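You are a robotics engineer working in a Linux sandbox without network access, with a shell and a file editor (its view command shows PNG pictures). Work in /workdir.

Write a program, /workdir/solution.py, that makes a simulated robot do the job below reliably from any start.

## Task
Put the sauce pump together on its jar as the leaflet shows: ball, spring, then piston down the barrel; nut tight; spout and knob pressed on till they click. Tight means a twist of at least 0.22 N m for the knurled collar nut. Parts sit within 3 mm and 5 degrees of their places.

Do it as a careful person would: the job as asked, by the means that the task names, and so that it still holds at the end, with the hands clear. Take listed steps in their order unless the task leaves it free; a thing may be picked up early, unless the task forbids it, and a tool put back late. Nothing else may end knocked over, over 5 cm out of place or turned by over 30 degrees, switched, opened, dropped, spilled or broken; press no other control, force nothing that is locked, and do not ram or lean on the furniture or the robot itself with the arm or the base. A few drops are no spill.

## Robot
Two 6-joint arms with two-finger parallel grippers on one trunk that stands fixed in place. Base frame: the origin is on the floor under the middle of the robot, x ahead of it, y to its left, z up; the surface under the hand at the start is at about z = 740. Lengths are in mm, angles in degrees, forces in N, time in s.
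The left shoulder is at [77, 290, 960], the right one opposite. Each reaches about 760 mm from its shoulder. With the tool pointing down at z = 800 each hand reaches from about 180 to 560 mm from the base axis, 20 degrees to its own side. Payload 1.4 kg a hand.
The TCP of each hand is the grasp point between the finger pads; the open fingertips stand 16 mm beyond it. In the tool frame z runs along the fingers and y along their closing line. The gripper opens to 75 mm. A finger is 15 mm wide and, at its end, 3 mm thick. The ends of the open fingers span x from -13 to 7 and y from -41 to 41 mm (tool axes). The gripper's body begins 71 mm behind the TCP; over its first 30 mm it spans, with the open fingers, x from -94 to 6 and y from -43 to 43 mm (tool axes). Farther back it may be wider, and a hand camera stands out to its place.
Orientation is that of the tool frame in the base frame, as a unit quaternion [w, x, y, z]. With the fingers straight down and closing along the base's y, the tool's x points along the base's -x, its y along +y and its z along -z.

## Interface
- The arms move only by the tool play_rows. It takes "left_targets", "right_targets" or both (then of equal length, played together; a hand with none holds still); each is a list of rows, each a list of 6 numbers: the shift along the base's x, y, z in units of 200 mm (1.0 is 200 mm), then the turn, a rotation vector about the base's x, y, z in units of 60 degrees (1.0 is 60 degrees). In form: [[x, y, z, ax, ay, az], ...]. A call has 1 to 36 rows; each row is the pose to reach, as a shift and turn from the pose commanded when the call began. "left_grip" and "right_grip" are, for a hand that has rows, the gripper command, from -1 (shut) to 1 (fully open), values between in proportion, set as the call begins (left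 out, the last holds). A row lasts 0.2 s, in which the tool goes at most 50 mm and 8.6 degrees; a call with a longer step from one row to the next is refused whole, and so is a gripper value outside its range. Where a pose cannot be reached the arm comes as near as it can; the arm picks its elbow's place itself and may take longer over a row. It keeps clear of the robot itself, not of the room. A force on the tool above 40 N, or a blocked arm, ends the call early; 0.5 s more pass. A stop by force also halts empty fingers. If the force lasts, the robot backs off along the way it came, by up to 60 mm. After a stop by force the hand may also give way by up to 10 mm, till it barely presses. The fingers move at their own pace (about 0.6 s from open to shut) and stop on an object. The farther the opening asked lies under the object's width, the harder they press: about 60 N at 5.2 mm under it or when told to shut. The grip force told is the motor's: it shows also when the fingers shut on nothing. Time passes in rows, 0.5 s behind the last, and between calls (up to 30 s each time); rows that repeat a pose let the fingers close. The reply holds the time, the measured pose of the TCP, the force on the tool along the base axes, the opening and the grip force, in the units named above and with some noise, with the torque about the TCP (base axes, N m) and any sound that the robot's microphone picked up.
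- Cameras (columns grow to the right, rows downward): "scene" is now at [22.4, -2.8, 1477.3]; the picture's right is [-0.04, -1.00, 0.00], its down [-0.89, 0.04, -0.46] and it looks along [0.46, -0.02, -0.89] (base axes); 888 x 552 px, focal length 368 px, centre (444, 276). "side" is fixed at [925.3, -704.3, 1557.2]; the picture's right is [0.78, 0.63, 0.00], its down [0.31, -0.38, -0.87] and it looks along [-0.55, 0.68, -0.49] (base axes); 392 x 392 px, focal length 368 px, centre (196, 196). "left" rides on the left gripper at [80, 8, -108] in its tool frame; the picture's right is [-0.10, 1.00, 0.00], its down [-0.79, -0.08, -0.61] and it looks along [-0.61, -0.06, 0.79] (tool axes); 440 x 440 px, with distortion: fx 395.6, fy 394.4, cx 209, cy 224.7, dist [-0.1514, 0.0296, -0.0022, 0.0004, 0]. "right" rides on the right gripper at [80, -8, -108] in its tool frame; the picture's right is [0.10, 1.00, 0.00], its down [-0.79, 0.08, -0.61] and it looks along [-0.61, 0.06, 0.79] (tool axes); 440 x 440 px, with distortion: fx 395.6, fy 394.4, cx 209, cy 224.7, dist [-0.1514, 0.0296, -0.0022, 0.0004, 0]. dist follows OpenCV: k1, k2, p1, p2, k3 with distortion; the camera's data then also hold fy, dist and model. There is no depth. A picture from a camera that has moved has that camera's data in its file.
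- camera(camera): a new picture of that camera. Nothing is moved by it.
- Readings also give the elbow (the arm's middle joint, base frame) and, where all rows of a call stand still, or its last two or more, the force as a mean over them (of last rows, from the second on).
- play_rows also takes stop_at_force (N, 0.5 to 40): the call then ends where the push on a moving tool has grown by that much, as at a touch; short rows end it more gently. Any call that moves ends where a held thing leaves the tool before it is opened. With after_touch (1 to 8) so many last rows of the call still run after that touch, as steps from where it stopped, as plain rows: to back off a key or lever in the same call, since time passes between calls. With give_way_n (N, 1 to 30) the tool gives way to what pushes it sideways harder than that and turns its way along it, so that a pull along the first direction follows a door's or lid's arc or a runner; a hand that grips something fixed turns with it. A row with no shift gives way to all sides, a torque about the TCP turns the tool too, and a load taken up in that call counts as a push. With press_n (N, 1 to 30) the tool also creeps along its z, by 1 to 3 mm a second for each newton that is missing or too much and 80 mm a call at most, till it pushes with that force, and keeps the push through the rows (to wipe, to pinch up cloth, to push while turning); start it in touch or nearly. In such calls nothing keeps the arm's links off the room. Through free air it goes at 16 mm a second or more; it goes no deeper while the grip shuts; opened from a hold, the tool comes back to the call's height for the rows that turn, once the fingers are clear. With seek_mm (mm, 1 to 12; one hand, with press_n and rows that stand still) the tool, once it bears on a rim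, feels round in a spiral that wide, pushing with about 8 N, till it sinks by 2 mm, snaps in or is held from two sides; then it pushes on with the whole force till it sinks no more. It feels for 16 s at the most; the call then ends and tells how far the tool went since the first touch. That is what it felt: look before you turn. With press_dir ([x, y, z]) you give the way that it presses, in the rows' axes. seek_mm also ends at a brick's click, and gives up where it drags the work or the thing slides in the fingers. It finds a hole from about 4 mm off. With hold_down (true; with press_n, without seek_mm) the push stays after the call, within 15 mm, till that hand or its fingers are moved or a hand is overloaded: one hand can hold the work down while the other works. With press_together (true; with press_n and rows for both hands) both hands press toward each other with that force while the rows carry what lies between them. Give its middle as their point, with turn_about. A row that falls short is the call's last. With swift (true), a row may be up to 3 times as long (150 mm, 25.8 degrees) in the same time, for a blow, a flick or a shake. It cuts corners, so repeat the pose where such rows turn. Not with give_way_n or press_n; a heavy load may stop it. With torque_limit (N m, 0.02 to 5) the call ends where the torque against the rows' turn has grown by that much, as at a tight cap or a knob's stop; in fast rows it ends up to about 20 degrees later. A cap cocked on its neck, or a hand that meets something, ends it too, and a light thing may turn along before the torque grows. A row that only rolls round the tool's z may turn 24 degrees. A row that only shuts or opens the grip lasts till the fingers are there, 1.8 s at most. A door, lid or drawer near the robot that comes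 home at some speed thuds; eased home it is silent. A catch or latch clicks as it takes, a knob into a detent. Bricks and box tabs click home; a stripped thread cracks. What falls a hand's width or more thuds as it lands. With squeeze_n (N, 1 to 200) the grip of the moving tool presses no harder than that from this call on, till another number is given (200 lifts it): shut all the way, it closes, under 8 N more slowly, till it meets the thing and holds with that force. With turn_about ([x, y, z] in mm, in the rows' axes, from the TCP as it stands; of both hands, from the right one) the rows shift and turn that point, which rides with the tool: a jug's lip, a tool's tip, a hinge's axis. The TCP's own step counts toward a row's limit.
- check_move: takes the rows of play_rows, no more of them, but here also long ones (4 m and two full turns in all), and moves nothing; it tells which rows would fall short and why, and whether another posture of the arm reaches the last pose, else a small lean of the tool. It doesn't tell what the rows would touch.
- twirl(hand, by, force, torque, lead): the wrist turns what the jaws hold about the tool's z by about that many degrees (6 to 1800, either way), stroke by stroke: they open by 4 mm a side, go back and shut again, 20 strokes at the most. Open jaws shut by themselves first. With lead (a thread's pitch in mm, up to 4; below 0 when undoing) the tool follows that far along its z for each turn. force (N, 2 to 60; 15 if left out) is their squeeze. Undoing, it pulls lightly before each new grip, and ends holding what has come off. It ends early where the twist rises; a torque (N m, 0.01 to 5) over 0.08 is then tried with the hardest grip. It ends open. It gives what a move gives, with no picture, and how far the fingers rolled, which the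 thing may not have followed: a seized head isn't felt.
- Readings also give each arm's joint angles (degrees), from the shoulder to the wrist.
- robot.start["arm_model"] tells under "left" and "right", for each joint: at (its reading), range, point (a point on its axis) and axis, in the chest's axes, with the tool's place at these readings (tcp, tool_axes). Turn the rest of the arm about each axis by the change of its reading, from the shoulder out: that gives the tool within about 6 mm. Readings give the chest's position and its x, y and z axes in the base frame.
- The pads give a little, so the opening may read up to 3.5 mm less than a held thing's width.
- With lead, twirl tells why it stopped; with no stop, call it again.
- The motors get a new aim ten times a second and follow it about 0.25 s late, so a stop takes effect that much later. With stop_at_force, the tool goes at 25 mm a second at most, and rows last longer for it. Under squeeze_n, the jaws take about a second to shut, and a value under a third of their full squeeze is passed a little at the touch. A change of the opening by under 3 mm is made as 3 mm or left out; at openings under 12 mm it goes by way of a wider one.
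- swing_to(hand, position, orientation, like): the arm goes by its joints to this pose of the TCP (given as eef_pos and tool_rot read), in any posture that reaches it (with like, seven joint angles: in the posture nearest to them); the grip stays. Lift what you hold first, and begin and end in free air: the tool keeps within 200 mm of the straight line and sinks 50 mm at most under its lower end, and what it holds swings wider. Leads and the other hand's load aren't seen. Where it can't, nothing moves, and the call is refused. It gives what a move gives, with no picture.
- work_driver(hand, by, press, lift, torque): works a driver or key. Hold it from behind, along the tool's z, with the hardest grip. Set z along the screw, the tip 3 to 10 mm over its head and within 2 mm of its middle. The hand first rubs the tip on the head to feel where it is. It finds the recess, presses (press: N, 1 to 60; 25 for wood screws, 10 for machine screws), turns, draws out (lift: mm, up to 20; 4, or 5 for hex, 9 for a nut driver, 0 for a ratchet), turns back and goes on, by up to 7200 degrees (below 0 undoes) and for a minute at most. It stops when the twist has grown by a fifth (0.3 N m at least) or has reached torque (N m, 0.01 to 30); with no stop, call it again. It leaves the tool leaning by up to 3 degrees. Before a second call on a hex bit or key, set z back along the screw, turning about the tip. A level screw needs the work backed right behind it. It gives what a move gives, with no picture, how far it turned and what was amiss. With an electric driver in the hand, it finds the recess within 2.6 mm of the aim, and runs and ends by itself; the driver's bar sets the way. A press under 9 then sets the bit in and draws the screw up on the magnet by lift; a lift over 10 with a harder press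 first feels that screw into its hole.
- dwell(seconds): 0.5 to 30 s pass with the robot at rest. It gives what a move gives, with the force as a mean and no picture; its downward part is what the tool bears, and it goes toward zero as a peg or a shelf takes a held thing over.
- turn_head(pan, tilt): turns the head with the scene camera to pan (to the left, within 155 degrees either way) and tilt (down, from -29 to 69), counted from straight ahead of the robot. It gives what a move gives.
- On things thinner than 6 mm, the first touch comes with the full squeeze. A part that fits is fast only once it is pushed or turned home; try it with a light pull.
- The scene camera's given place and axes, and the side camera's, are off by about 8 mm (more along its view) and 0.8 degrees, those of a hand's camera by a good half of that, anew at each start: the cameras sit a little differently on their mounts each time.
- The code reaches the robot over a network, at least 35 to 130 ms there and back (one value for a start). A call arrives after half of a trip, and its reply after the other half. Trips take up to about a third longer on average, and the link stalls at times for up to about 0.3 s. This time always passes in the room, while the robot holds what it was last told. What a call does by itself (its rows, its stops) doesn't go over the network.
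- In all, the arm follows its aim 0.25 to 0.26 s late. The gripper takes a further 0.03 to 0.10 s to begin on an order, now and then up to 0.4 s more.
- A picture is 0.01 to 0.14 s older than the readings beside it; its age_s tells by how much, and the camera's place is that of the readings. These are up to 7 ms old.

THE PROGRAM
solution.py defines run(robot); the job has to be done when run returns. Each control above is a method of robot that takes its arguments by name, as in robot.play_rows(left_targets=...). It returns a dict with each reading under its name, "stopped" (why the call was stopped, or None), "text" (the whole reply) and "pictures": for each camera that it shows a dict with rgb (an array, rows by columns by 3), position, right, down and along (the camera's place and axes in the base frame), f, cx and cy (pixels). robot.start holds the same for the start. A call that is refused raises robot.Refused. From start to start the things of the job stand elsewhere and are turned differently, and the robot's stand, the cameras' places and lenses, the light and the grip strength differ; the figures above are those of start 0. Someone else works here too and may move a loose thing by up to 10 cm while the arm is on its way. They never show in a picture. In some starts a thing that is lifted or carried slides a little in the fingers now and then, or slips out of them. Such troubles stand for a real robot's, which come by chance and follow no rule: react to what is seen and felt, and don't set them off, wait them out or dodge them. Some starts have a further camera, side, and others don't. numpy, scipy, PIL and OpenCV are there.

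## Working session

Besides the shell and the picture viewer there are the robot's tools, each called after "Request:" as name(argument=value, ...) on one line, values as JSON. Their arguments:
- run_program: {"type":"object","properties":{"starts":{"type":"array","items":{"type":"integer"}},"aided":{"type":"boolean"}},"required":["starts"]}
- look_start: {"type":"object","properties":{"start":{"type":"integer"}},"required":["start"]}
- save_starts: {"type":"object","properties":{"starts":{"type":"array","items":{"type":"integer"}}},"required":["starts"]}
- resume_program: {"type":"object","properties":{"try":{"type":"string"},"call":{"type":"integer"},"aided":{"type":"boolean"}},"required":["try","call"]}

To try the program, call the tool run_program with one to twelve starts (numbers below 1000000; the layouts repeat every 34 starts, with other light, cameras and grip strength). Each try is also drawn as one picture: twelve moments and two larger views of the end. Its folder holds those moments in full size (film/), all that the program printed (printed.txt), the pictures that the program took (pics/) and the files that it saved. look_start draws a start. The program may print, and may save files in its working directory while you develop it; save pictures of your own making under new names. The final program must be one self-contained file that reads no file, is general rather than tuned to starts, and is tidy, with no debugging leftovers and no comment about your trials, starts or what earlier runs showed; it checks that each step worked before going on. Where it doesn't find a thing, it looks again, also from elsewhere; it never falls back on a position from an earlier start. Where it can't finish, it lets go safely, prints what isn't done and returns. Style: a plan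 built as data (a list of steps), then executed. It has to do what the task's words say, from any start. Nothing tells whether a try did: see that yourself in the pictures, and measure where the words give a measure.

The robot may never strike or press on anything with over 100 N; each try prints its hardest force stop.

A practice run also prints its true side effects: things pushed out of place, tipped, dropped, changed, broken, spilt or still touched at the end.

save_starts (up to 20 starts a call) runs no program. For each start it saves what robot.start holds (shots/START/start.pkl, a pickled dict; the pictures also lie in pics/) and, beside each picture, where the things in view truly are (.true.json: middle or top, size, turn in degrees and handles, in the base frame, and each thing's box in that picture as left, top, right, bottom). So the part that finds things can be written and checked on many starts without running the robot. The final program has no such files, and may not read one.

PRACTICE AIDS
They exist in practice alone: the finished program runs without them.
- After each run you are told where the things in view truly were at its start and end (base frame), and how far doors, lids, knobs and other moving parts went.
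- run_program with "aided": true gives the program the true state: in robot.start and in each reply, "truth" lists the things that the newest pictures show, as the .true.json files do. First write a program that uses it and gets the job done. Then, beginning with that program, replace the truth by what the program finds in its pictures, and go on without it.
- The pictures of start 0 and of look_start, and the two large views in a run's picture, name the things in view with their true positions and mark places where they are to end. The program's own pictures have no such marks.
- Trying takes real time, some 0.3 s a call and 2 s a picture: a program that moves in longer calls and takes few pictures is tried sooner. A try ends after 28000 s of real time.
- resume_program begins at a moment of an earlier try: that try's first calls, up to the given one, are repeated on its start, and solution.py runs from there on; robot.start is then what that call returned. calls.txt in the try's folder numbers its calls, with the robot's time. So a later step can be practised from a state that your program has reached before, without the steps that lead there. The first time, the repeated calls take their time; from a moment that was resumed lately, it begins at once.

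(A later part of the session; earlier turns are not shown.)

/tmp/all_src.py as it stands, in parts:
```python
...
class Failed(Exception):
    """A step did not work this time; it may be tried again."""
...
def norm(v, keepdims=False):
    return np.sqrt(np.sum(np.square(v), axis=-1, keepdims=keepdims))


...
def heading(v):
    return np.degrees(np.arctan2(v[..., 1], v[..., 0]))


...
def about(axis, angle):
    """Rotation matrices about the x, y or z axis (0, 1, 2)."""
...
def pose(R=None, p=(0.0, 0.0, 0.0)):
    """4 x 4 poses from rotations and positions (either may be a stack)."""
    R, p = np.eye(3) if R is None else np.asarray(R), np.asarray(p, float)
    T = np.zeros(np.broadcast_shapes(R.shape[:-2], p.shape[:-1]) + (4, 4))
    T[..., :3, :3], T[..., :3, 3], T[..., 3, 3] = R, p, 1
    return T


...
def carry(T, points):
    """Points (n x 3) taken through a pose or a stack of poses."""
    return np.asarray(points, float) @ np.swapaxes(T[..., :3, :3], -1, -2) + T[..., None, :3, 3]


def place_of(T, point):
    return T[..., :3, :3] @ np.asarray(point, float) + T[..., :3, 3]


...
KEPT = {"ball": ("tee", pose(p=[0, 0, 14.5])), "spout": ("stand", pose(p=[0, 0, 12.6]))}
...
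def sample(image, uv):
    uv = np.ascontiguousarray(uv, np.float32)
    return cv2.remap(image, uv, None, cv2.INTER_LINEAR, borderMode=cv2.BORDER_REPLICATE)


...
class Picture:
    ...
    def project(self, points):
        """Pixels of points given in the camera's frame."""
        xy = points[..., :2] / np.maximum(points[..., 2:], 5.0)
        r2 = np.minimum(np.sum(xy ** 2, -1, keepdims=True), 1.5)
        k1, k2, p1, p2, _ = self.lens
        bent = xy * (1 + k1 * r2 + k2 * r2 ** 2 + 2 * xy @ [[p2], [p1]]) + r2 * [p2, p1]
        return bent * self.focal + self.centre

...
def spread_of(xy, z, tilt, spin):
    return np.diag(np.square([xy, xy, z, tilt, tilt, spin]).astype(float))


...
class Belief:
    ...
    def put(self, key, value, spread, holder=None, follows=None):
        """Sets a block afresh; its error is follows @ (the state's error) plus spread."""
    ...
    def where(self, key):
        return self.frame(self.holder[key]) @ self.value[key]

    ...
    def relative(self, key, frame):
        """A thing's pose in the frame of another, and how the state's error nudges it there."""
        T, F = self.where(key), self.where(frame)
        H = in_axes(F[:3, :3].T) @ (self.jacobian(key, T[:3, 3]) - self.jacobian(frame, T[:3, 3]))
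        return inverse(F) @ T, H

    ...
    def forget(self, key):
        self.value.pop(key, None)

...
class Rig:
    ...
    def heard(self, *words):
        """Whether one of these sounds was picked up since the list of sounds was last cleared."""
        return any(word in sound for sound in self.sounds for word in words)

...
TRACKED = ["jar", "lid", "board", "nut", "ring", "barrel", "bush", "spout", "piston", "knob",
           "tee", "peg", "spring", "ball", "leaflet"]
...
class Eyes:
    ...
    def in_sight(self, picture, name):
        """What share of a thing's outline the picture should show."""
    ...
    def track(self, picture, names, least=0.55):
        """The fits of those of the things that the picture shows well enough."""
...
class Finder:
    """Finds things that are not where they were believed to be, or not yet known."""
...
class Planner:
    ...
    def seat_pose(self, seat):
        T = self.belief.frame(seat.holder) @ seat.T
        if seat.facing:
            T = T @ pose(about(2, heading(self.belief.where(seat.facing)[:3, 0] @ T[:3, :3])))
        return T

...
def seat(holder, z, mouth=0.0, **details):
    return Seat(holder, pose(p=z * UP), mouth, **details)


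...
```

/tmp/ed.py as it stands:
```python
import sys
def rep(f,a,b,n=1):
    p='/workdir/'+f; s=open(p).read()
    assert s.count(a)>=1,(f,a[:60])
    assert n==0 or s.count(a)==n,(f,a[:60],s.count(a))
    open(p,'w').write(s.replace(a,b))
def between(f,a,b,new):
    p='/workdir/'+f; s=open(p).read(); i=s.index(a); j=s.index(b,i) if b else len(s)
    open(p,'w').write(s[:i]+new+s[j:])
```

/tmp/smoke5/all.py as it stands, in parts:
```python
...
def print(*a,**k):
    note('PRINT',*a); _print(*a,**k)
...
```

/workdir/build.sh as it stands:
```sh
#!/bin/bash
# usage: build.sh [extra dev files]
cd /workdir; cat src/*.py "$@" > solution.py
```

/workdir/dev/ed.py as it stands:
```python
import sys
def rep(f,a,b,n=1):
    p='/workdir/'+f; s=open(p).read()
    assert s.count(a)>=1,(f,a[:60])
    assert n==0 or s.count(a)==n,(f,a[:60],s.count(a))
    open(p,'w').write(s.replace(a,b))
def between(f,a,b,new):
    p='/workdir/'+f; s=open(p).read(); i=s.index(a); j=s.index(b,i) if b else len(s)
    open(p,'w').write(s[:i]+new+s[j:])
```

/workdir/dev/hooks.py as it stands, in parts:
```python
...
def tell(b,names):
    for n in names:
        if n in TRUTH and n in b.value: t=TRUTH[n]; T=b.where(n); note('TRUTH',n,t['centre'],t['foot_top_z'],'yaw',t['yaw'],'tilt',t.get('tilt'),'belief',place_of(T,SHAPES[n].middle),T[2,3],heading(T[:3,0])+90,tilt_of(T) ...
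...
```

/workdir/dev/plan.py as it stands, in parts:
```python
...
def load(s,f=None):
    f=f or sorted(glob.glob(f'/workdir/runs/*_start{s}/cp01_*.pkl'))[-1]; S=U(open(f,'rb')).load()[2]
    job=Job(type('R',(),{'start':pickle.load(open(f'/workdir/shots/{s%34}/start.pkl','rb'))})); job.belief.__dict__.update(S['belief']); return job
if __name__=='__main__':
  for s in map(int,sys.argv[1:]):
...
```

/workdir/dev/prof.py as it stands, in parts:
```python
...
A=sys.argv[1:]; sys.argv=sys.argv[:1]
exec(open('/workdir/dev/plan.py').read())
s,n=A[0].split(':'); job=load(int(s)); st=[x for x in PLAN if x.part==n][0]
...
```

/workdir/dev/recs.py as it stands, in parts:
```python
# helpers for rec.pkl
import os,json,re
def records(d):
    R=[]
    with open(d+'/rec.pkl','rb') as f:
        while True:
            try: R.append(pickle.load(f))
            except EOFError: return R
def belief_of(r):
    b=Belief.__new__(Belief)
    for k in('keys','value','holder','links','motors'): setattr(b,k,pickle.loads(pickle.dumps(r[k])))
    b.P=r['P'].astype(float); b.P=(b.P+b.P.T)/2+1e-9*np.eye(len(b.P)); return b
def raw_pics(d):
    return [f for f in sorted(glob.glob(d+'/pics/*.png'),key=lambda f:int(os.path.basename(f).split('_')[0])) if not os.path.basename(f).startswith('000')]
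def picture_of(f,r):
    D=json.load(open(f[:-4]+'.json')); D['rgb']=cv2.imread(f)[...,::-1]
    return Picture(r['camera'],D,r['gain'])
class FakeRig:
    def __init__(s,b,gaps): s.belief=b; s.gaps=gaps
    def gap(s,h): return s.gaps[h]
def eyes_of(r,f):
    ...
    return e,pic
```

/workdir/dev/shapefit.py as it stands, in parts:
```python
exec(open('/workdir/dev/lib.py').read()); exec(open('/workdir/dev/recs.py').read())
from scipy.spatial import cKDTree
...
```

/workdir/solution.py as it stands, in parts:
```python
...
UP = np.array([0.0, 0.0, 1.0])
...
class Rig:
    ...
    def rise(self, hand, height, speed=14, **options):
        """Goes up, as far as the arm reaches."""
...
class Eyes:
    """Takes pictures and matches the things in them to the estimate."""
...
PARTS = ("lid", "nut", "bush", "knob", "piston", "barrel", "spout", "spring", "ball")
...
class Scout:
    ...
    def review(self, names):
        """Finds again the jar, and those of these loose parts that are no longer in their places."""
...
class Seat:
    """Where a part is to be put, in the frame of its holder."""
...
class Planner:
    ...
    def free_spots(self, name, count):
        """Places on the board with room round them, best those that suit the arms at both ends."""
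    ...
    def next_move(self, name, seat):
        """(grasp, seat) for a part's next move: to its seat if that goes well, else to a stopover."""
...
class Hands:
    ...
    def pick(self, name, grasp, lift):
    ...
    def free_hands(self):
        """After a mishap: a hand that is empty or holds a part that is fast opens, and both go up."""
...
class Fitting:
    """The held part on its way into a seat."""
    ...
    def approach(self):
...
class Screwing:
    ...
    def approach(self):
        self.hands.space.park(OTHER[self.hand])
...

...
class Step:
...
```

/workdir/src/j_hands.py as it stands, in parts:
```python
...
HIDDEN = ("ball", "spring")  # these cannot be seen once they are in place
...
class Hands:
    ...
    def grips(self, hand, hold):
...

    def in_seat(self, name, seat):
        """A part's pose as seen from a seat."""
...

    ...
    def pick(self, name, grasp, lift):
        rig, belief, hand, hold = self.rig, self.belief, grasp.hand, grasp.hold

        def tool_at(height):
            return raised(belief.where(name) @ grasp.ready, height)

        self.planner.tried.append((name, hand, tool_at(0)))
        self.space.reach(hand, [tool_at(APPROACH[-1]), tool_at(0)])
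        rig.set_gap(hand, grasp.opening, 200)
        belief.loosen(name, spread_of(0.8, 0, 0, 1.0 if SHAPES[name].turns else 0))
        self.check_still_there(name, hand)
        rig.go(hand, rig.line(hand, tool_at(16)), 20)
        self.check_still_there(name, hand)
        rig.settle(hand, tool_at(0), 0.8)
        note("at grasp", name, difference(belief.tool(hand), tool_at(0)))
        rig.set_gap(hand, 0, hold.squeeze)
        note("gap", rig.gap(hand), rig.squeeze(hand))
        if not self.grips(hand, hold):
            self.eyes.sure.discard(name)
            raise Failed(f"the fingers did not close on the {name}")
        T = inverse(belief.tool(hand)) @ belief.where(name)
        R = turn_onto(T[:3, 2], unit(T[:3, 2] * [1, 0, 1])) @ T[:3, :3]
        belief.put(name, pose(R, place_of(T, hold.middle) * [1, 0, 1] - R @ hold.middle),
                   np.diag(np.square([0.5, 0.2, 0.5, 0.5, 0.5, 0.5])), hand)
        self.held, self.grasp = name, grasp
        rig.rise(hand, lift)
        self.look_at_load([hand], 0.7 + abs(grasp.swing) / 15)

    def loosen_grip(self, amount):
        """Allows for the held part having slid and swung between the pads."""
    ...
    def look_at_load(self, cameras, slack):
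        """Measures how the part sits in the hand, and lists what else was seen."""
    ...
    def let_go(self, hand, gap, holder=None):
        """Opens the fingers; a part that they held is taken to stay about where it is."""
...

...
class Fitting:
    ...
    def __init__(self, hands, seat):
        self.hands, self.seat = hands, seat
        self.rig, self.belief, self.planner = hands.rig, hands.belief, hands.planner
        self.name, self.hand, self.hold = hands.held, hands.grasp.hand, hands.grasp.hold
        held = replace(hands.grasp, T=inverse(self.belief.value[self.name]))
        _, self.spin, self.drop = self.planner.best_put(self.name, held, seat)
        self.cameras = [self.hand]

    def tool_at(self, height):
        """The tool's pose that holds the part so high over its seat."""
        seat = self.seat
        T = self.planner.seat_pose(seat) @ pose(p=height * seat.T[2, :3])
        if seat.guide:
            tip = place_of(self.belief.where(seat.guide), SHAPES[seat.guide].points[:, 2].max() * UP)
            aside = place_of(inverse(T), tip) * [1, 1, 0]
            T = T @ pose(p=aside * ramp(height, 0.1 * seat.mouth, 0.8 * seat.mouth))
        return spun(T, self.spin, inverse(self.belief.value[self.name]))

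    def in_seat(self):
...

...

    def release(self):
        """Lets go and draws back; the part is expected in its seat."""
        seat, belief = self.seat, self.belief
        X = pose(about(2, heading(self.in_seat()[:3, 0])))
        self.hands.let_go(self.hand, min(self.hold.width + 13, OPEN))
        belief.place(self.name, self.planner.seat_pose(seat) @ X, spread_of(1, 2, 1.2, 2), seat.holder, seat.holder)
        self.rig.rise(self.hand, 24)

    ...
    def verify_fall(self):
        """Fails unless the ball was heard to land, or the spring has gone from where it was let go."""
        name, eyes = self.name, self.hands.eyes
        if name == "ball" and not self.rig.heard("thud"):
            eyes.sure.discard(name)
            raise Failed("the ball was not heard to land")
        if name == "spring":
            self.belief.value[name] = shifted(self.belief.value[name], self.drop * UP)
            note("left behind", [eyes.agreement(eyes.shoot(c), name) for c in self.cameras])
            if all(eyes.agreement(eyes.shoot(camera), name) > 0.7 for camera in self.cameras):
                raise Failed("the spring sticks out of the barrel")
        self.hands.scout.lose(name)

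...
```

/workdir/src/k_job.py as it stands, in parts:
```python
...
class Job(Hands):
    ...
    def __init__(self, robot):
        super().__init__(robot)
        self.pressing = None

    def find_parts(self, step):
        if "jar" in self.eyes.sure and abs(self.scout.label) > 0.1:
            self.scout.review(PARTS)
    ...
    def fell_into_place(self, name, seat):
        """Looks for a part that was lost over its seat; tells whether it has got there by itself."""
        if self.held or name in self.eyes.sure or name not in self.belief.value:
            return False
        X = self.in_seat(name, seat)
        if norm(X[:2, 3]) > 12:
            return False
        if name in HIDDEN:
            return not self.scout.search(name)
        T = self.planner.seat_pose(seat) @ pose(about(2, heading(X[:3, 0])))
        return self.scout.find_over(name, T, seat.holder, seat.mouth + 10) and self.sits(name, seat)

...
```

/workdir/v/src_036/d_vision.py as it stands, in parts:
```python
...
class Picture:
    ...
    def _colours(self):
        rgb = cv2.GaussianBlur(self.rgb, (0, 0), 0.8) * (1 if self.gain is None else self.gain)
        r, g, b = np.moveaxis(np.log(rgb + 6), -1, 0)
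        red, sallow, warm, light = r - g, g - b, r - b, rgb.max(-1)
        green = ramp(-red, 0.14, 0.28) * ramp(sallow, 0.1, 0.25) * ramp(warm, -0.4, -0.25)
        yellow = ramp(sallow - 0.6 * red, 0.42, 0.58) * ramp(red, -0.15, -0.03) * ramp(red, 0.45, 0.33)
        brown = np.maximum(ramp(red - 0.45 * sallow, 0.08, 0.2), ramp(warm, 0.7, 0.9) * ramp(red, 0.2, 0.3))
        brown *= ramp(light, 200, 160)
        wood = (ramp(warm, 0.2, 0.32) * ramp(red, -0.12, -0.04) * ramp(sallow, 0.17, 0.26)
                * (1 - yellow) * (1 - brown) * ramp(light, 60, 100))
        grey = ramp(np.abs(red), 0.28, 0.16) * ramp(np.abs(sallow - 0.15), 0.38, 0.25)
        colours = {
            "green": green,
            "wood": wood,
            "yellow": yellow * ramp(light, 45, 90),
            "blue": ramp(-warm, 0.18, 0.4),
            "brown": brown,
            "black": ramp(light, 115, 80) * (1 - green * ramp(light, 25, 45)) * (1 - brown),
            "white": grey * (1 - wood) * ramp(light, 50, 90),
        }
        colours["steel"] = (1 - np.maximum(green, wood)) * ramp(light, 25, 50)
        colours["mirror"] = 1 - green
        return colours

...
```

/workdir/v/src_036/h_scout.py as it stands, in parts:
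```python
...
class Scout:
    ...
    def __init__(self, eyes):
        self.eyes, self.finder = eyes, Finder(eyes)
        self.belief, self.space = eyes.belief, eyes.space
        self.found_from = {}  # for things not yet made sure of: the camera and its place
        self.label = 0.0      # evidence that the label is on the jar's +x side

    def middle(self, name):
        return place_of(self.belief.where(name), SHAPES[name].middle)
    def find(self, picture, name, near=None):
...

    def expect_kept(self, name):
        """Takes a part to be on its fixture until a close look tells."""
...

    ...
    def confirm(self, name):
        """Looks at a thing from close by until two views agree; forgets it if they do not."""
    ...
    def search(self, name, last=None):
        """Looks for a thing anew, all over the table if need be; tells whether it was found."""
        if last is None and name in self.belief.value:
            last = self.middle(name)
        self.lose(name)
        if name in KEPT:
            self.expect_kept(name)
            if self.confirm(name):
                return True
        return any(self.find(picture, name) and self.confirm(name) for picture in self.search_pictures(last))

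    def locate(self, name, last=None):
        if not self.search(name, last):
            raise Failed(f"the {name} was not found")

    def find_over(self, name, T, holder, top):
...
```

View /workdir/v/m.png

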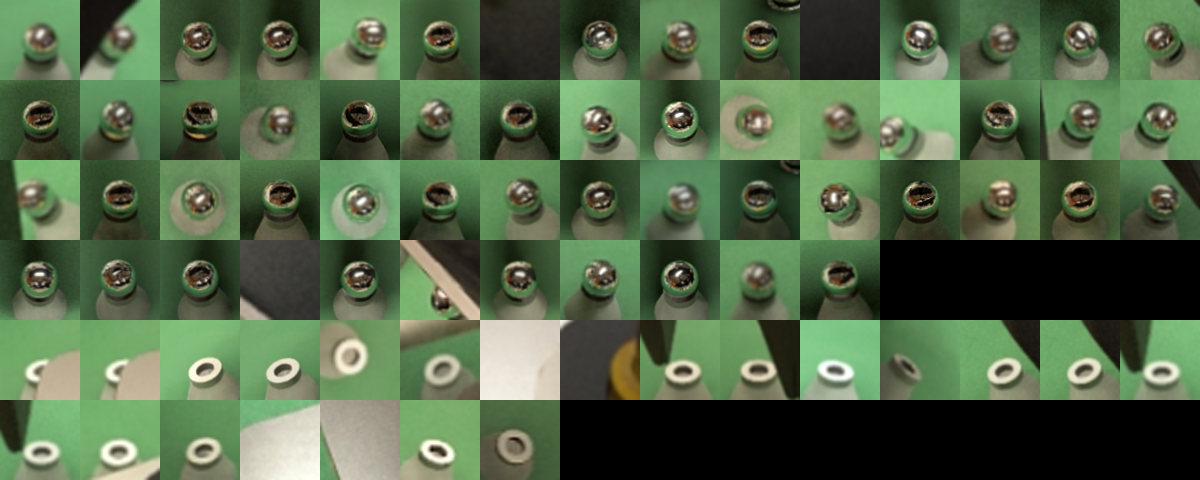

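```bash
cd /workdir && cat > /tmp/d2.py <<'EOF'
exec(open('/workdir/dev/plan.py').read().split("if __name__")[0]); exec(open('/workdir/dev/recs.py').read())
items=pickle.load(open('/tmp/ballpics.pkl','rb'))
RIM=about(2,np.arange(0,360,15.))@[5.8,0,18.5]
out={0:[],1:[]}
for k,r,f in items:
    e,pic=eyes_of(r,f); b=e.belief
    e.track(pic,[n for n in TRACKED if n in e.sure and n!='ball'])
    b.forget('ball'); b.put('ball',KEPT['ball'][1],spread_of(.3,.3,1,2),'tee')
    if e.in_sight(pic,'ball')<0.55: continue
    fit=e.track(pic,['ball'],np.inf).get('ball')
    if not fit: continue
    T=b.relative('tee',pic.camera)[0]; uv=pic.project(carry(T,RIM))
    best=0
    for sh in itertools.product((-1,0,1),repeat=2):
        w=sample(pic.colours['white'],(uv+sh)[None])[0]; best=max(best,w.mean())
    rgb=pic.rgb*pic.gain; around=sample(rgb,pic.project(carry(T,RIM*[3,3,1]))[None])[0]; ref=np.median(around.max(-1))
    b2=max(np.percentile(sample(rgb,(uv+sh)[None])[0].min(-1),25)/ref for sh in itertools.product((-1,0,1),repeat=2))
    out[k].append((fit.matched,fit.colour,best,b2,norm(T[:3,3])))
np.set_printoptions(precision=2,suppress=True,linewidth=200)
for k in(1,0):
    A=np.array(out[k]); print(k,len(A)); print(np.percentile(A,[0,5,25,50,75,95,100],axis=0).T)
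EOF
python3 /tmp/d2.py
```

```text
1 129
[[  0.68   0.77   0.81   0.84   0.86   0.88   0.89]
 [  0.51   0.6    0.68   0.73   0.77   0.86   0.91]
 [  0.13   0.17   0.33   0.44   0.54   0.69   0.79]
 [  0.39   0.43   0.48   0.51   0.58   0.73   0.89]
 [161.81 168.31 187.64 288.13 342.38 399.8  426.34]]
0 39
[[  0.62   0.67   0.86   0.89   0.9    0.9    0.9 ]
 [  0.31   0.53   0.83   0.95   0.97   0.98   0.99]
 [  0.46   0.52   0.86   0.98   1.     1.     1.  ]
 [  0.62   0.68   0.93   1.11   1.32   1.42   1.43]
 [177.79 194.21 298.46 408.87 423.76 429.23 430.59]]
```

```bash
cd /workdir && cat > /tmp/e.py <<'EOF'
exec(open('/workdir/dev/ed.py').read())
rep('src/h_scout.py','''        self.label = 0.0      # evidence that the label is on the jar's +x side
''','''        self.label = 0.0      # evidence that the label is on the jar's +x side
        self.bare_tee = False  # known by touch only: to a camera the bare tee looks much like the ball
''')
rep('src/h_scout.py','''        if name in KEPT:
            self.expect_kept(name)
            if self.confirm(name):''','''        if name in KEPT and not (name == "ball" and self.bare_tee):
            self.expect_kept(name)
            if self.confirm(name):''')
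rep('src/h_scout.py','''        if not self.search(name, last):
            raise Failed''','''        if not self.search(name, last):
            self.bare_tee &= name != "ball"
            raise Failed''')
rep('src/j_hands.py','''        if not self.grips(hand, hold):
            self.eyes.sure.discard(name)
''','''        if not self.grips(hand, hold):
            self.eyes.sure.discard(name)
            self.scout.bare_tee |= name == "ball"
''')
rep('src/j_hands.py','''        self.look_at_load([hand], 0.7 + abs(grasp.swing) / 15)
''','''        self.look_at_load([hand], 0.7 + abs(grasp.swing) / 15)
        self.scout.bare_tee |= name == "ball"
''')
between('src/k_job.py','''        if self.held or name in self.eyes.sure or name not in self.belief.value:''','''        T = self.planner.seat_pose(seat) @''','''        if self.held or name in self.eyes.sure:
            return False
        X = self.in_seat(name, seat) if name in self.belief.value else None
        over_seat = X is not None and norm(X[:2, 3]) < 12
        if name in HIDDEN and (over_seat or name in self.let_fall):
            self.let_fall.add(name)
            return not self.scout.search(name)
        if not over_seat:
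            return False
''')
rep('src/k_job.py','''        self.pressing = None

''','''        self.pressing = None
        self.let_fall = set()  # parts that have left the fingers over the barrel

''')
EOF
python3 /tmp/e.py; sed -n '/def fell_into_place/,/def press_on/p' src/k_job.py; cat > dev/p12.py <<'EOF'
UNTIL=4
EOF
./build.sh dev/hooks.py dev/p12.py
cat > /tmp/d3.py <<'EOF'
exec(open('/workdir/dev/plan.py').read().split("if __name__")[0]); exec(open('/workdir/dev/recs.py').read())
LAST=[None]
def note(*a): LAST[0]=a
n=0; hits=[]; tiles=[]
for d in sorted(glob.glob('runs/03[26]_start*')):
    R=records(d); F=raw_pics(d)
    if len(F)!=len(R): continue
    some=[(r,f) for r,f in zip(R,F) if 'ball' not in r['value'] and 'spring' in r['sure'] and r['n']>25 and r['holder'].get('spring') is None][:3]+[(r,f) for r,f in zip(R,F) if r['n']<16 and 'ball' in r['value'] and 'jar' in r['sure'] and r['camera']!='scene'][4:]
    for r,f in some:
        e,pic=eyes_of(r,f); e.track(pic,[x for x in TRACKED if x in e.sure and x!='ball']); e.belief.forget('ball'); n+=1
        if Finder(e).find(pic,'ball'):
            p=e.belief.where('ball')[:3,3]; dt=norm(p-e.belief.where('tee')[:3,3]); hits.append((d,r['n'],r['camera'],p.round(),round(dt),LAST[0][-1]))
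            c=place_of(e.belief.relative('ball',pic.camera)[0],[0,0,7.5]); s=int(2*25*395/c[2]); tiles.append(cv2.resize(cv2.getRectSubPix(cv2.imread(f),(s,s),tuple(map(float,pic.project(c)))),(100,100),interpolation=cv2.INTER_CUBIC)[::-1,::-1])
print(n,len(hits)); [print(h) for h in hits]
if tiles:
    T=tiles+[np.zeros((100,100,3),np.uint8)]*(-len(tiles)%12); cv2.imwrite('v/m.png',np.vstack([np.hstack(T[i:i+12]) for i in range(0,len(T),12)]))
EOF
time python3 /tmp/d3.py
```

```text
    def fell_into_place(self, name, seat):
        """Looks for a part that was lost over its seat; tells whether it has got there by itself."""
        if self.held or name in self.eyes.sure:
            return False
        X = self.in_seat(name, seat) if name in self.belief.value else None
        over_seat = X is not None and norm(X[:2, 3]) < 12
        if name in HIDDEN and (over_seat or name in self.let_fall):
            self.let_fall.add(name)
            return not self.scout.search(name)
        if not over_seat:
            return False
        T = self.planner.seat_pose(seat) @ pose(about(2, heading(X[:3, 0])))
        return self.scout.find_over(name, T, seat.holder, seat.mouth + 10) and self.sits(name, seat)

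    def put_in(self, step):
        if not self.fell_into_place(step.part, step.seat):
            fitting = self.fetch(step.part, step.seat)
            fitting.insert()
            fitting.release()
            if step.part in HIDDEN:
                fitting.verify_fall()
            else:
                fitting.verify()
        self.fitted[step.part] = step.seat

    def press_on(self, step):
149 52
('runs/032_start175', 56, 'scene', array([499., 156., 740.]), 245, '0.56: 0.57/0.95/1.00')
('runs/032_start175', 6, 'right', array([ 179., -307.,  740.]), 532, '0.52: 0.54/0.93/0.70')
('runs/032_start175', 7, 'right', array([ 185., -315.,  750.]), 539, '0.51: 0.55/0.86/0.94')
('runs/032_start175', 8, 'right', array([ 179., -325.,  740.]), 550, '0.51: 0.51/0.99/0.95')
('runs/032_start175', 10, 'left', array([158.,  37., 740.]), 210, '0.52: 0.55/0.98/0.65')
('runs/032_start176', 54, 'scene', array([188., -28., 740.]), 271, '0.63: 0.67/0.99/1.00')
('runs/032_start176', 56, 'left', array([202., 482., 750.]), 257, '0.52: 0.56/0.91/0.85')
('runs/032_start176', 8, 'right', array([170., -51., 740.]), 300, '0.62: 0.68/0.99/1.00')
('runs/032_start179', 56, 'scene', array([287., 314., 740.]), 107, '0.81: 0.86/0.99/1.00')
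('runs/032_start179', 58, 'left', array([282., 315., 740.]), 111, '0.56: 0.72/0.98/0.40')
('runs/032_start179', 6, 'right', array([ 386., -109.,  750.]), 365, '0.60: 0.76/0.53/0.56')
('runs/032_start179', 11, 'left', array([595.,  42., 750.]), 307, '0.61: 0.76/0.84/0.72')
('runs/032_start179', 13, 'left', array([595., 226., 750.]), 222, '0.58: 0.65/0.84/0.72')
('runs/032_start179', 15, 'left', array([297., 314., 740.]), 98, '0.67: 0.78/0.98/0.58')
('runs/032_start192', 48, 'scene', array([602., -29., 750.]), 289, '0.67: 0.68/0.97/0.97')
('runs/032_start192', 49, 'left', array([617., 107., 740.]), 242, '0.64: 0.66/0.99/0.96')
('runs/032_start192', 50, 'left', array([598., 117., 750.]), 222, '0.64: 0.68/0.99/0.91')
('runs/032_start192', 6, 'right', array([ 290., -360.,  740.]), 523, '0.64: 0.66/0.95/0.76')
('runs/032_start192', 8, 'right', array([ 619., -180.,  740.]), 413, '0.55: 0.58/0.98/0.71')
('runs/032_start192', 9, 'right', array([ 630., -200.,  740.]), 436, '0.56: 0.66/0.97/0.40')
('runs/036_start171', 48, 'scene', array([540., 231., 750.]), 233, '0.66: 0.69/0.92/0.95')
('runs/036_start171', 49, 'left', array([571.,   9., 740.]), 362, '0.65: 0.68/0.99/1.00')
('runs/036_start171', 50, 'left', array([602.,  -6., 740.]), 394, '0.50: 0.51/0.99/1.00')
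('runs/036_start171', 10, 'left', array([592., 199., 740.]), 289, '0.69: 0.80/0.78/0.61')
('runs/036_start171', 11, 'left', array([591., 197., 740.]), 289, '0.70: 0.79/0.80/0.66')
('runs/036_start171', 15, 'left', array([675., 125., 740.]), 390, '0.54: 0.58/0.99/1.00')
('runs/036_start173', 52, 'scene', array([248.,  32., 750.]), 223, '0.74: 0.85/0.96/0.41')
('runs/036_start173', 54, 'left', array([559., 491., 740.]), 362, '0.55: 0.56/0.95/0.77')
('runs/036_start174', 43, 'scene', array([ 254., -206.,  740.]), 518, '0.80: 0.83/0.96/0.66')
('runs/036_start174', 7, 'right', array([ 438., -276.,  740.]), 598, '0.60: 0.64/0.94/0.95')
('runs/036_start174', 10, 'left', array([ 598., -431.,  740.]), 793, '0.64: 0.76/0.83/0.59')
('runs/036_start180', 42, 'left', array([654., 179., 740.]), 307, '0.59: 0.61/0.95/0.80')
('runs/036_start180', 43, 'left', array([647., 173., 740.]), 302, '0.64: 0.66/0.92/0.75')
('runs/036_start180', 8, 'right', array([573.,  65., 750.]), 290, '0.78: 0.81/0.92/1.00')
('runs/036_start180', 10, 'left', array([576., 105., 750.]), 267, '0.56: 0.62/0.89/1.00')
('runs/036_start190', 50, 'scene', array([ 238., -281.,  740.]), 495, '0.51: 0.52/0.99/1.00')
('runs/036_start190', 11, 'right', array([576., 300., 740.]), 275, '0.59: 0.67/0.97/0.94')
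('runs/036_start190', 14, 'left', array([254., 377., 750.]), 181, '0.61: 0.78/0.99/0.83')
('runs/036_start193', 46, 'scene', array([ 268., -417.,  740.]), 587, '0.54: 0.56/0.92/1.00')
('runs/036_start193', 10, 'left', array([486.,  50., 750.]), 245, '0.58: 0.79/0.94/1.00')
('runs/036_start193', 14, 'left', array([512.,  95., 740.]), 252, '0.68: 0.77/0.95/0.36')
('runs/036_start197', 49, 'scene', array([502., 135., 740.]), 249, '0.65: 0.67/0.89/0.83')
('runs/036_start197', 50, 'left', array([ 500., -102.,  740.]), 391, '0.66: 0.73/0.87/0.66')
('runs/036_start197', 51, 'left', array([173.,   2., 740.]), 228, '0.58: 0.76/0.92/0.66')
('runs/036_start197', 6, 'right', array([ 221., -389.,  740.]), 601, '0.51: 0.54/0.99/1.00')
('runs/036_start197', 9, 'right', array([ 500., -134.,  740.]), 417, '0.59: 0.70/0.88/1.00')
('runs/036_start197', 12, 'right', array([ 508., -144.,  740.]), 430, '0.56: 0.57/0.99/0.96')
('runs/036_start209', 53, 'scene', array([ 491., -144.,  750.]), 423, '0.55: 0.58/0.91/0.95')
('runs/036_start209', 6, 'right', array([540.,  -8., 740.]), 353, '0.55: 0.61/0.89/0.57')
('runs/036_start209', 8, 'right', array([ 183., -329.,  740.]), 551, '0.56: 0.58/0.98/0.95')
('runs/036_start209', 13, 'left', array([511., 175., 740.]), 247, '0.57: 0.68/0.93/1.00')
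('runs/036_start209', 14, 'left', array([507., 116., 740.]), 259, '0.53: 0.55/0.94/0.78')
real	2m11.036s
user	2m24.729s
sys	0m0.923s
```

Request:
run_program(starts=[219,229,233,235], aided=true)

```text
start 219: the program ran to its end; ended at 420 s after 250 calls; force stops 0; side effects: none; picture: runs/038_start219/film.png
truly, at the start (base frame, mm): sauce pump jar middle [430.0, 116.0, 810.0], turned 180.0 degrees; pump lid middle [376.0, 522.0, 766.0], turned -169.0 degrees; pump barrel middle [221.0, 226.0, 805.0], turned 39.0 degrees; steel valve ball middle [260.0, 306.0, 772.0], turned -87.0 degrees; pump spring middle [483.0, 318.0, 782.0], turned 108.0 degrees; pump piston middle [471.0, -68.0, 793.0], turned 145.0 degrees; yellow guide bush middle [317.0, 285.0, 762.0], turned -151.0 degrees; knurled collar nut middle [221.0, -133.0, 765.0], turned -143.0 degrees; pump spout middle [419.0, -169.0, 779.0], turned -67.0 degrees; brown pump knob middle [457.0, -230.0, 760.0], turned -87.0 degrees; green pump board middle [349.0, 151.0, 759.0], turned -87.0 degrees
truly, at the end (base frame, mm): sauce pump jar middle [430.0, 116.0, 810.0], turned 180.0 degrees; pump lid middle [430.0, 116.0, 878.0], turned 180.0 degrees; pump barrel middle [431.0, 115.0, 849.0], turned 81.0 degrees; pump spring middle [483.0, 318.0, 782.0], turned 108.0 degrees; pump piston middle [471.0, -68.0, 793.0], turned 145.0 degrees; yellow guide bush middle [317.0, 285.0, 762.0], turned -151.0 degrees; knurled collar nut middle [221.0, -133.0, 765.0], turned -143.0 degrees; pump spout middle [419.0, -169.0, 779.0], turned -67.0 degrees; brown pump knob middle [457.0, -230.0, 760.0], turned -87.0 degrees
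hang the barrel in the lid: the left arm was stopped: out of reach
put the ball down the barrel: the ball was not heard to land
put the ball down the barrel: no grasp takes the ball to its place
put the ball down the barrel: no grasp takes the ball to its place
put the ball down the barrel: no grasp takes the ball to its place
put the ball down the barrel: no grasp takes the ball to its place
put the ball down the barrel: no grasp takes the ball to its place
put the ball down the barrel: no grasp takes the ball to its place
put the ball down the barrel: no grasp takes the ball to its place
not done: from put the ball down the barrel

start 229: the program ran to its end; ended at 278 s after 166 calls; force stops 0; side effects: none; picture: runs/038_start229/film.png
truly, at the start (base frame, mm): sauce pump jar middle [466.0, 106.0, 810.0], turned -98.0 degrees; pump lid middle [435.0, 422.0, 766.0], turned -73.0 degrees; pump barrel middle [434.0, -87.0, 805.0], turned -84.0 degrees; steel valve ball middle [316.0, 198.0, 772.0], turned -87.0 degrees; pump spring middle [262.0, 283.0, 782.0], turned 142.0 degrees; pump piston middle [317.0, -156.0, 793.0], turned 164.0 degrees; yellow guide bush middle [536.0, -18.0, 762.0], turned -179.0 degrees; knurled collar nut middle [538.0, -188.0, 765.0], turned -87.0 degrees; pump spout middle [469.0, -279.0, 779.0], turned -67.0 degrees; brown pump knob middle [363.0, -268.0, 760.0], turned 22.0 degrees; green pump board middle [403.0, 42.0, 759.0], turned -87.0 degrees
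truly, at the end (base frame, mm): sauce pump jar middle [466.0, 106.0, 810.0], turned -98.0 degrees; pump lid middle [466.0, 107.0, 878.0], turned -98.0 degrees; pump barrel middle [466.0, 107.0, 849.0], turned -56.0 degrees; steel valve ball middle [466.0, 107.0, 805.0], turned -72.0 degrees; pump spring middle [262.0, 283.0, 782.0], turned 142.0 degrees; pump piston middle [317.0, -156.0, 793.0], turned 164.0 degrees; yellow guide bush middle [536.0, -18.0, 762.0], turned -179.0 degrees; knurled collar nut middle [538.0, -188.0, 765.0], turned -87.0 degrees; pump spout middle [469.0, -279.0, 779.0], turned -67.0 degrees; brown pump knob middle [363.0, -268.0, 760.0], turned 22.0 degrees; green pump board middle [403.0, 42.0, 759.0], turned -87.0 degrees; sauce pump leaflet middle [739.0, 256.0, 873.0], turned -102.0 degrees
stopped early

start 233: the program ran to its end; ended at 247 s after 149 calls; force stops 0; side effects: none; picture: runs/038_start233/film.png
truly, at the start (base frame, mm): sauce pump jar middle [386.0, 19.0, 810.0], turned 38.0 degrees; pump lid middle [452.0, 335.0, 766.0], turned 60.0 degrees; pump barrel middle [203.0, 188.0, 805.0], turned 140.0 degrees; steel valve ball middle [268.0, 230.0, 772.0], turned -89.0 degrees; pump spring middle [200.0, 82.0, 782.0], turned 15.0 degrees; pump piston middle [495.0, 105.0, 793.0], turned -71.0 degrees; yellow guide bush middle [320.0, 223.0, 762.0], turned 93.0 degrees; knurled collar nut middle [233.0, -211.0, 765.0], turned -61.0 degrees; pump spout middle [403.0, -253.0, 779.0], turned -69.0 degrees; brown pump knob middle [451.0, -320.0, 760.0], turned 96.0 degrees; green pump board middle [349.0, 71.0, 759.0], turned -89.0 degrees; sauce pump leaflet middle [674.0, 360.0,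 873.0], turned -95.0 degrees
truly, at the end (base frame, mm): sauce pump jar middle [386.0, 19.0, 810.0], turned 38.0 degrees; pump lid middle [385.0, 19.0, 878.0], turned 38.0 degrees; pump barrel middle [385.0, 18.0, 849.0], turned 111.0 degrees; steel valve ball middle [385.0, 18.0, 805.0], turned 145.0 degrees; pump spring middle [200.0, 82.0, 782.0], turned 15.0 degrees; pump piston middle [495.0, 105.0, 793.0], turned -71.0 degrees; yellow guide bush middle [320.0, 223.0, 762.0], turned 93.0 degrees; knurled collar nut middle [233.0, -211.0, 765.0], turned -61.0 degrees; pump spout middle [403.0, -253.0, 779.0], turned -69.0 degrees; brown pump knob middle [451.0, -320.0, 760.0], turned 96.0 degrees; green pump board middle [349.0, 71.0, 759.0], turned -89.0 degrees
stopped early

start 235: the program ran to its end; ended at 262 s after 148 calls; force stops 0; side effects: none; picture: runs/038_start235/film.png
truly, at the start (base frame, mm): sauce pump jar middle [356.0, -47.0, 810.0], turned -66.0 degrees; pump lid middle [506.0, 276.0, 766.0], turned 51.0 degrees; pump barrel middle [278.0, 206.0, 805.0], turned 120.0 degrees; steel valve ball middle [327.0, 147.0, 772.0], turned -89.0 degrees; pump spring middle [353.0, 272.0, 782.0], turned -16.0 degrees; pump piston middle [510.0, -130.0, 793.0], turned 165.0 degrees; yellow guide bush middle [394.0, 149.0, 762.0], turned -81.0 degrees; knurled collar nut middle [348.0, -298.0, 765.0], turned -77.0 degrees; pump spout middle [467.0, -335.0, 779.0], turned -69.0 degrees; brown pump knob middle [420.0, -241.0, 760.0], turned -16.0 degrees; green pump board middle [410.0, -11.0, 759.0], turned -89.0 degrees
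truly, at the end (base frame, mm): sauce pump jar middle [356.0, -47.0, 810.0], turned -66.0 degrees; pump lid middle [356.0, -46.0, 878.0], turned -66.0 degrees; pump barrel middle [357.0, -46.0, 849.0], turned 95.0 degrees; steel valve ball middle [357.0, -46.0, 805.0], turned -92.0 degrees; pump spring middle [353.0, 272.0, 782.0], turned -16.0 degrees; pump piston middle [510.0, -130.0, 793.0], turned 165.0 degrees; yellow guide bush middle [394.0, 149.0, 762.0], turned -81.0 degrees; knurled collar nut middle [348.0, -298.0, 765.0], turned -77.0 degrees; pump spout middle [467.0, -335.0, 779.0], turned -69.0 degrees; brown pump knob middle [420.0, -241.0, 760.0], turned -16.0 degrees; green pump board middle [410.0, -11.0, 759.0], turned -89.0 degrees
stopped early
```

```bash
cd /workdir; for d in runs/038_*; do echo "$d"; sed -n '/STEP 3/,$p' $d/log.txt | grep -E "==|entry|down |thud|wiggle|PRINT|find|sure" | cut -c1-110 | head -16; done; sed -n '/STEP 2/,/STEP 3/p' runs/038_start219/log.txt | grep -v " pic " | cut -c1-220 | head -20
```

```text
runs/038_start219
[158] #### STEP 3 put the ball down the barrel t 268.8 real 358
[159] == ball left 0.49 lean 0.0 w 15 to barrel
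[190] entry [ -0.8   0.8 102.6   0.2  -0.5  11.9] [-7.4  2.7 -2.2] drop 104.0
[192] PRINT put the ball down the barrel: the ball was not heard to land
[200] find ball 4 0.56: 0.59/0.90/1.00
[204] find ball 4 0.26: 0.26/0.99/1.00
[209] find ball 4 0.37: 0.38/0.98/0.93
[216] find ball 4 0.34: 0.36/0.94/1.00
[219] find ball 4 0.67: 0.77/0.89/0.82
[226] sure ball [ 204.5 -107.9  747.5] 0.0
[227] PRINT put the ball down the barrel: no grasp takes the ball to its place
[230] PRINT put the ball down the barrel: no grasp takes the ball to its place
[233] PRINT put the ball down the barrel: no grasp takes the ball to its place
[236] PRINT put the ball down the barrel: no grasp takes the ball to its place
[239] PRINT put the ball down the barrel: no grasp takes the ball to its place
[242] PRINT put the ball down the barrel: no grasp takes the ball to its place
runs/038_start229
[135] #### STEP 3 put the ball down the barrel t 228.8 real 304
[136] == ball left 0.84 lean 10.0 w 15 to barrel
[164] entry [  0.   -1.1 106.2   0.1   0.1 -24.2] [-1.2  0.1  1. ] drop 105.5
[165] REPLY play_rows None heard: thud
[166] PRINT stopped early
runs/038_start233
[119] #### STEP 3 put the ball down the barrel t 196.8 real 274
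[120] == ball left 0.58 lean 0.0 w 15 to barrel
[146] entry [ -0.   -0.1 105.    0.4  -0.2 -96.2] [ 0.1  0.8 -0.3] drop 104.0
[147] down [  0.   -0.  101.7   0.2  -0.1 -96.2] [-0.6 -0.3  0.2]
[148] REPLY play_rows None heard: thud
[149] PRINT stopped early
runs/038_start235
[109] #### STEP 3 put the ball down the barrel t 193.0 real 276
[110] == ball left 0.87 lean 10.0 w 15 to barrel
[146] entry [  0.2   0.2 106.    0.2  -0.1  12.1] [-2.2  2.4 -0.1] drop 105.5
[147] REPLY play_rows None heard: thud
[148] PRINT stopped early
[92] #### STEP 2 hang the barrel in the lid t 158.8 real 219
[93] == barrel left 1.53 lean 20.0 w 42 to lid
[103] REPLY play_rows None left hand out of reach, approached as far as the arm can: row 2 (row 2: the arm would meet the robot's body; short by 11.0 mm and 0.0 degrees)
[103] TRACE 
[103] PRINT hang the barrel in the lid: the left arm was stopped: out of reach
[106] == barrel left 1.62 lean 20.0 w 42 to lid
[117] at grasp barrel [-0.7 -0.1  0.3 -0.1  0.2  0.2]
[118] gap 40.3 44.9
[120] load left 0.87 0.87
[120] in hand [-0.2  0.7  0.6 -0.3  0.   0.2] 40.3
[126] load left 0.83 0.83
[127] in hand [-0.1  0.7  0.7 -0.3  0.1  0.2] 40.3
[127] miss [-2.   0.9 22.7  0.7  0.4  0.1]
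[133] load left 0.85 0.85
[134] in hand [-0.   0.7  0.8 -0.3  0.2  0.1] 40.3
[134] miss [ 1.  -0.8 -0.3 -0.1  0.3 -0. ]
[140] load left 0.86 0.86
[141] in hand [-0.1  0.7  0.8 -0.3  0.2  0.1] 40.3
[141] miss [-0.6 -0.9  0.7 -0.2  0.4 -0.2]
[147] load left 0.86 0.86
```

View /workdir/v/m.png

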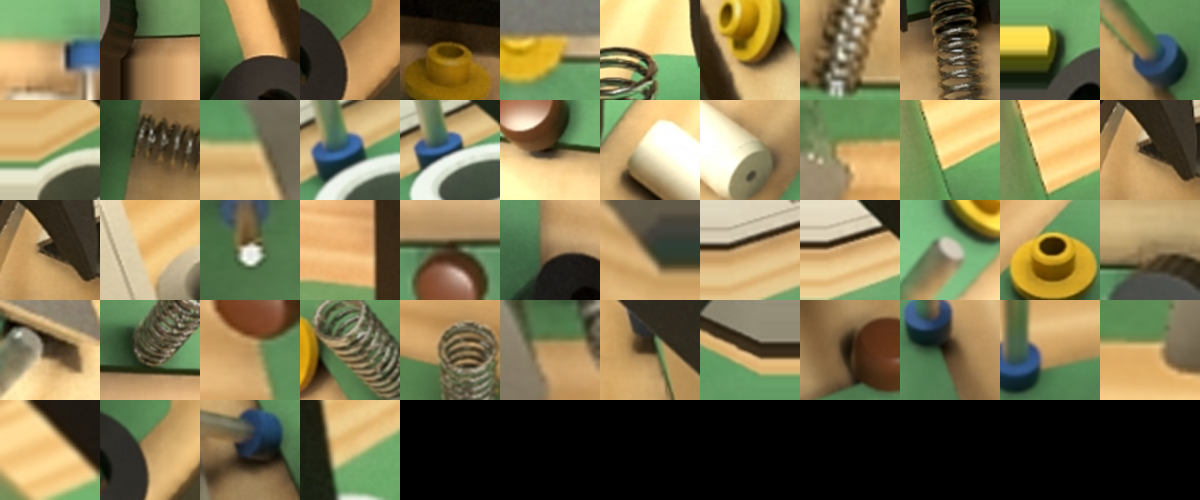

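```bash
cd /workdir && cat > /tmp/e.py <<'EOF'
exec(open('/workdir/dev/ed.py').read())
rep('src/d_vision.py','''        colours["mirror"] = 1 - green
''','''        colours["mirror"] = (1 - np.maximum(green, wood)) * (1 - colours["yellow"]) * (1 - colours["blue"])
''')
between('src/j_hands.py','''    def release(self):
        """Lets go''','''        self.hands.let_go(self.hand, min(''','''    def release(self):
        """Lets go and draws back; the part is expected in its seat."""
        seat, belief, self.let_go_at = self.seat, self.belief, self.in_seat()
        X = pose(about(2, heading(self.let_go_at[:3, 0])))
''')
rep('src/j_hands.py','''        self.cameras = [self.hand]

''','''        self.cameras, self.let_go_at = [self.hand], None

''')
between('src/j_hands.py','''        """Fails unless the ball was heard''','''        if name == "spring":''','''        """Fails unless the ball was heard to land or let go inside the bore, or the spring has sunk from sight."""
        name, eyes, place = self.name, self.hands.eyes, self.let_go_at[:3, 3]
        in_bore = norm(place[:2]) < 4 and place[2] < self.seat.mouth + 4
        if name == "ball" and not (in_bore or self.rig.heard("thud")):
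            eyes.sure.discard(name)
            raise Failed("the ball may have missed the barrel")
''')
rep('src/j_hands.py','''        self.scout.bare_tee |= name == "ball"

    def loosen_grip''','''        self.scout.bare_tee |= name == "ball"

    def loosen_grip''')
EOF
python3 /tmp/e.py; sed -n '/def release/,/def verify(/p;/def verify_fall/,/def straighten/p' src/j_hands.py; time python3 /tmp/d3.py | cut -c1-120
```

```text
    def release(self):
        """Lets go and draws back; the part is expected in its seat."""
        seat, belief, self.let_go_at = self.seat, self.belief, self.in_seat()
        X = pose(about(2, heading(self.let_go_at[:3, 0])))
        self.hands.let_go(self.hand, min(self.hold.width + 13, OPEN))
        belief.place(self.name, self.planner.seat_pose(seat) @ X, spread_of(1, 2, 1.2, 2), seat.holder, seat.holder)
        self.rig.rise(self.hand, 24)

    def verify(self):
    def verify_fall(self):
        """Fails unless the ball was heard to land or let go inside the bore, or the spring has sunk from sight."""
        name, eyes, place = self.name, self.hands.eyes, self.let_go_at[:3, 3]
        in_bore = norm(place[:2]) < 4 and place[2] < self.seat.mouth + 4
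        if name == "ball" and not (in_bore or self.rig.heard("thud")):
            eyes.sure.discard(name)
            raise Failed("the ball may have missed the barrel")
        if name == "spring":
            self.belief.value[name] = shifted(self.belief.value[name], self.drop * UP)
            note("left behind", [eyes.agreement(eyes.shoot(c), name) for c in self.cameras])
            if all(eyes.agreement(eyes.shoot(camera), name) > 0.7 for camera in self.cameras):
                raise Failed("the spring sticks out of the barrel")
        self.hands.scout.lose(name)

    def straighten(self):
149 25
('runs/032_start175', 56, 'scene', array([557., 672., 740.]), 541, '0.70: 0.87/0.90/1.00')
('runs/032_start175', 57, 'left', array([529., 155., 740.]), 274, '0.56: 0.65/0.68/0.96')
('runs/032_start175', 12, 'left', array([478., 213., 750.]), 216, '0.69: 0.82/0.99/1.00')
('runs/032_start179', 6, 'right', array([ 386., -109.,  750.]), 365, '0.57: 0.76/0.44/0.56')
('runs/032_start179', 11, 'left', array([588., -58., 750.]), 379, '0.61: 0.70/0.71/1.00')
('runs/032_start179', 12, 'left', array([600.,  59., 750.]), 299, '0.58: 0.77/0.47/0.38')
('runs/036_start171', 12, 'left', array([304., 266., 750.]), 9, '0.63: 0.80/0.65/0.32')
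('runs/036_start173', 52, 'scene', array([560., 708., 740.]), 532, '0.72: 0.87/0.95/1.00')
('runs/036_start174', 43, 'scene', array([250.,  19., 740.]), 297, '0.65: 0.79/0.64/0.64')
('runs/036_start174', 7, 'right', array([ 363., -276.,  740.]), 587, '0.56: 0.66/0.78/0.65')
('runs/036_start174', 12, 'left', array([398., 481., 750.]), 192, '0.62: 0.82/0.92/0.32')
('runs/036_start180', 41, 'scene', array([617., 707., 740.]), 514, '0.68: 0.87/0.95/1.00')
('runs/036_start180', 42, 'left', array([302., 171., 750.]), 107, '0.71: 0.77/0.91/0.57')
('runs/036_start180', 8, 'right', array([573.,  65., 750.]), 290, '0.74: 0.81/0.74/1.00')
('runs/036_start190', 51, 'left', array([250., 372., 750.]), 177, '0.55: 0.75/0.68/0.62')
('runs/036_start190', 52, 'left', array([256., 371., 750.]), 174, '0.64: 0.74/0.75/0.65')
('runs/036_start190', 14, 'left', array([254., 377., 750.]), 181, '0.55: 0.76/0.78/1.00')
('runs/036_start193', 10, 'left', array([474.,  70., 750.]), 225, '0.55: 0.78/0.97/1.00')
('runs/036_start193', 11, 'left', array([472.,  74., 750.]), 222, '0.53: 0.81/0.67/0.78')
('runs/036_start193', 12, 'left', array([492.,  68., 750.]), 243, '0.55: 0.74/0.99/1.00')
('runs/036_start193', 13, 'left', array([475.,  62., 750.]), 230, '0.50: 0.78/0.95/1.00')
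('runs/036_start193', 14, 'left', array([643., 132., 740.]), 373, '0.52: 0.58/0.85/0.89')
('runs/036_start197', 12, 'right', array([398., -91., 750.]), 329, '0.59: 0.88/0.51/0.66')
('runs/036_start209', 12, 'left', array([479., 298., 750.]), 227, '0.50: 0.65/0.46/0.63')
('runs/036_start209', 13, 'left', array([504., 183., 740.]), 239, '0.50: 0.68/0.63/1.00')
real	1m58.116s
user	2m12.892s
sys	0m1.046s
```

View /workdir/v/m.png

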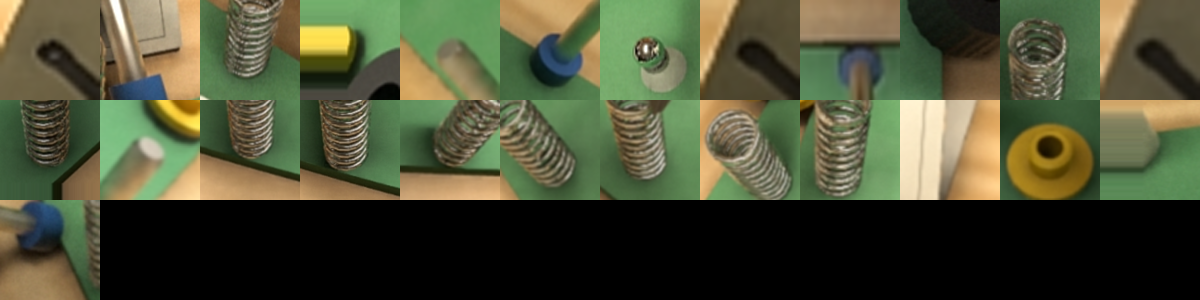

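```bash
cd /workdir && cat > dev/p13.py <<'EOF'
LIMIT=700
_shoot2=Eyes.shoot
def shoot2(s,camera):
    pic=_shoot2(s,camera)
    if 'ball' in TRUTH: note('BALL',NPIC[0],TRUTH['ball']['centre'])
    return pic
Eyes.shoot=shoot2
def drop_ball(job,step):
    rng=np.random.RandomState(int(job.belief.where('jar')[0,3]))
    for k in range(4):
        spots=job.planner.free_spots('ball',6); spot=spots[rng.randint(len(spots))]
        if k==2:
            sign=rng.choice([-1,1]); spot=place_of(job.belief.where('board'),[-40,sign*455,0])
        seat=Seat(None,pose(p=spot+12*UP))
        for attempt in range(4):
            try:
                job.free_hands(); job.scout.review(PARTS); tell(job.belief,['ball'])
                grasp,_=job.planner.next_move('ball',seat)
                job.pick('ball',grasp,40); note('PICKED',k,attempt); break
            except Failed as e: note('PROBE',k,attempt,e)
        else: return
        f=Fitting(job,seat)
        try: f.approach()
        except Failed as e: note('PROBE approach',e)
        TRUTH.pop('ball',None); note('DROP',k,spot)
        job.let_go(f.hand,37); job.eyes.sure.discard('ball'); job.rig.rise(f.hand,30)
    job.free_hands(); job.scout.review(PARTS); tell(job.belief,['ball'])
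PLAN=[PLAN[0],Step('drop',drop_ball)]
ATTEMPTS=2
EOF
./build.sh dev/hooks.py dev/p13.py; python3 -c "import ast;ast.parse(open('/workdir/solution.py').read())"
```

```text
(no output)
```

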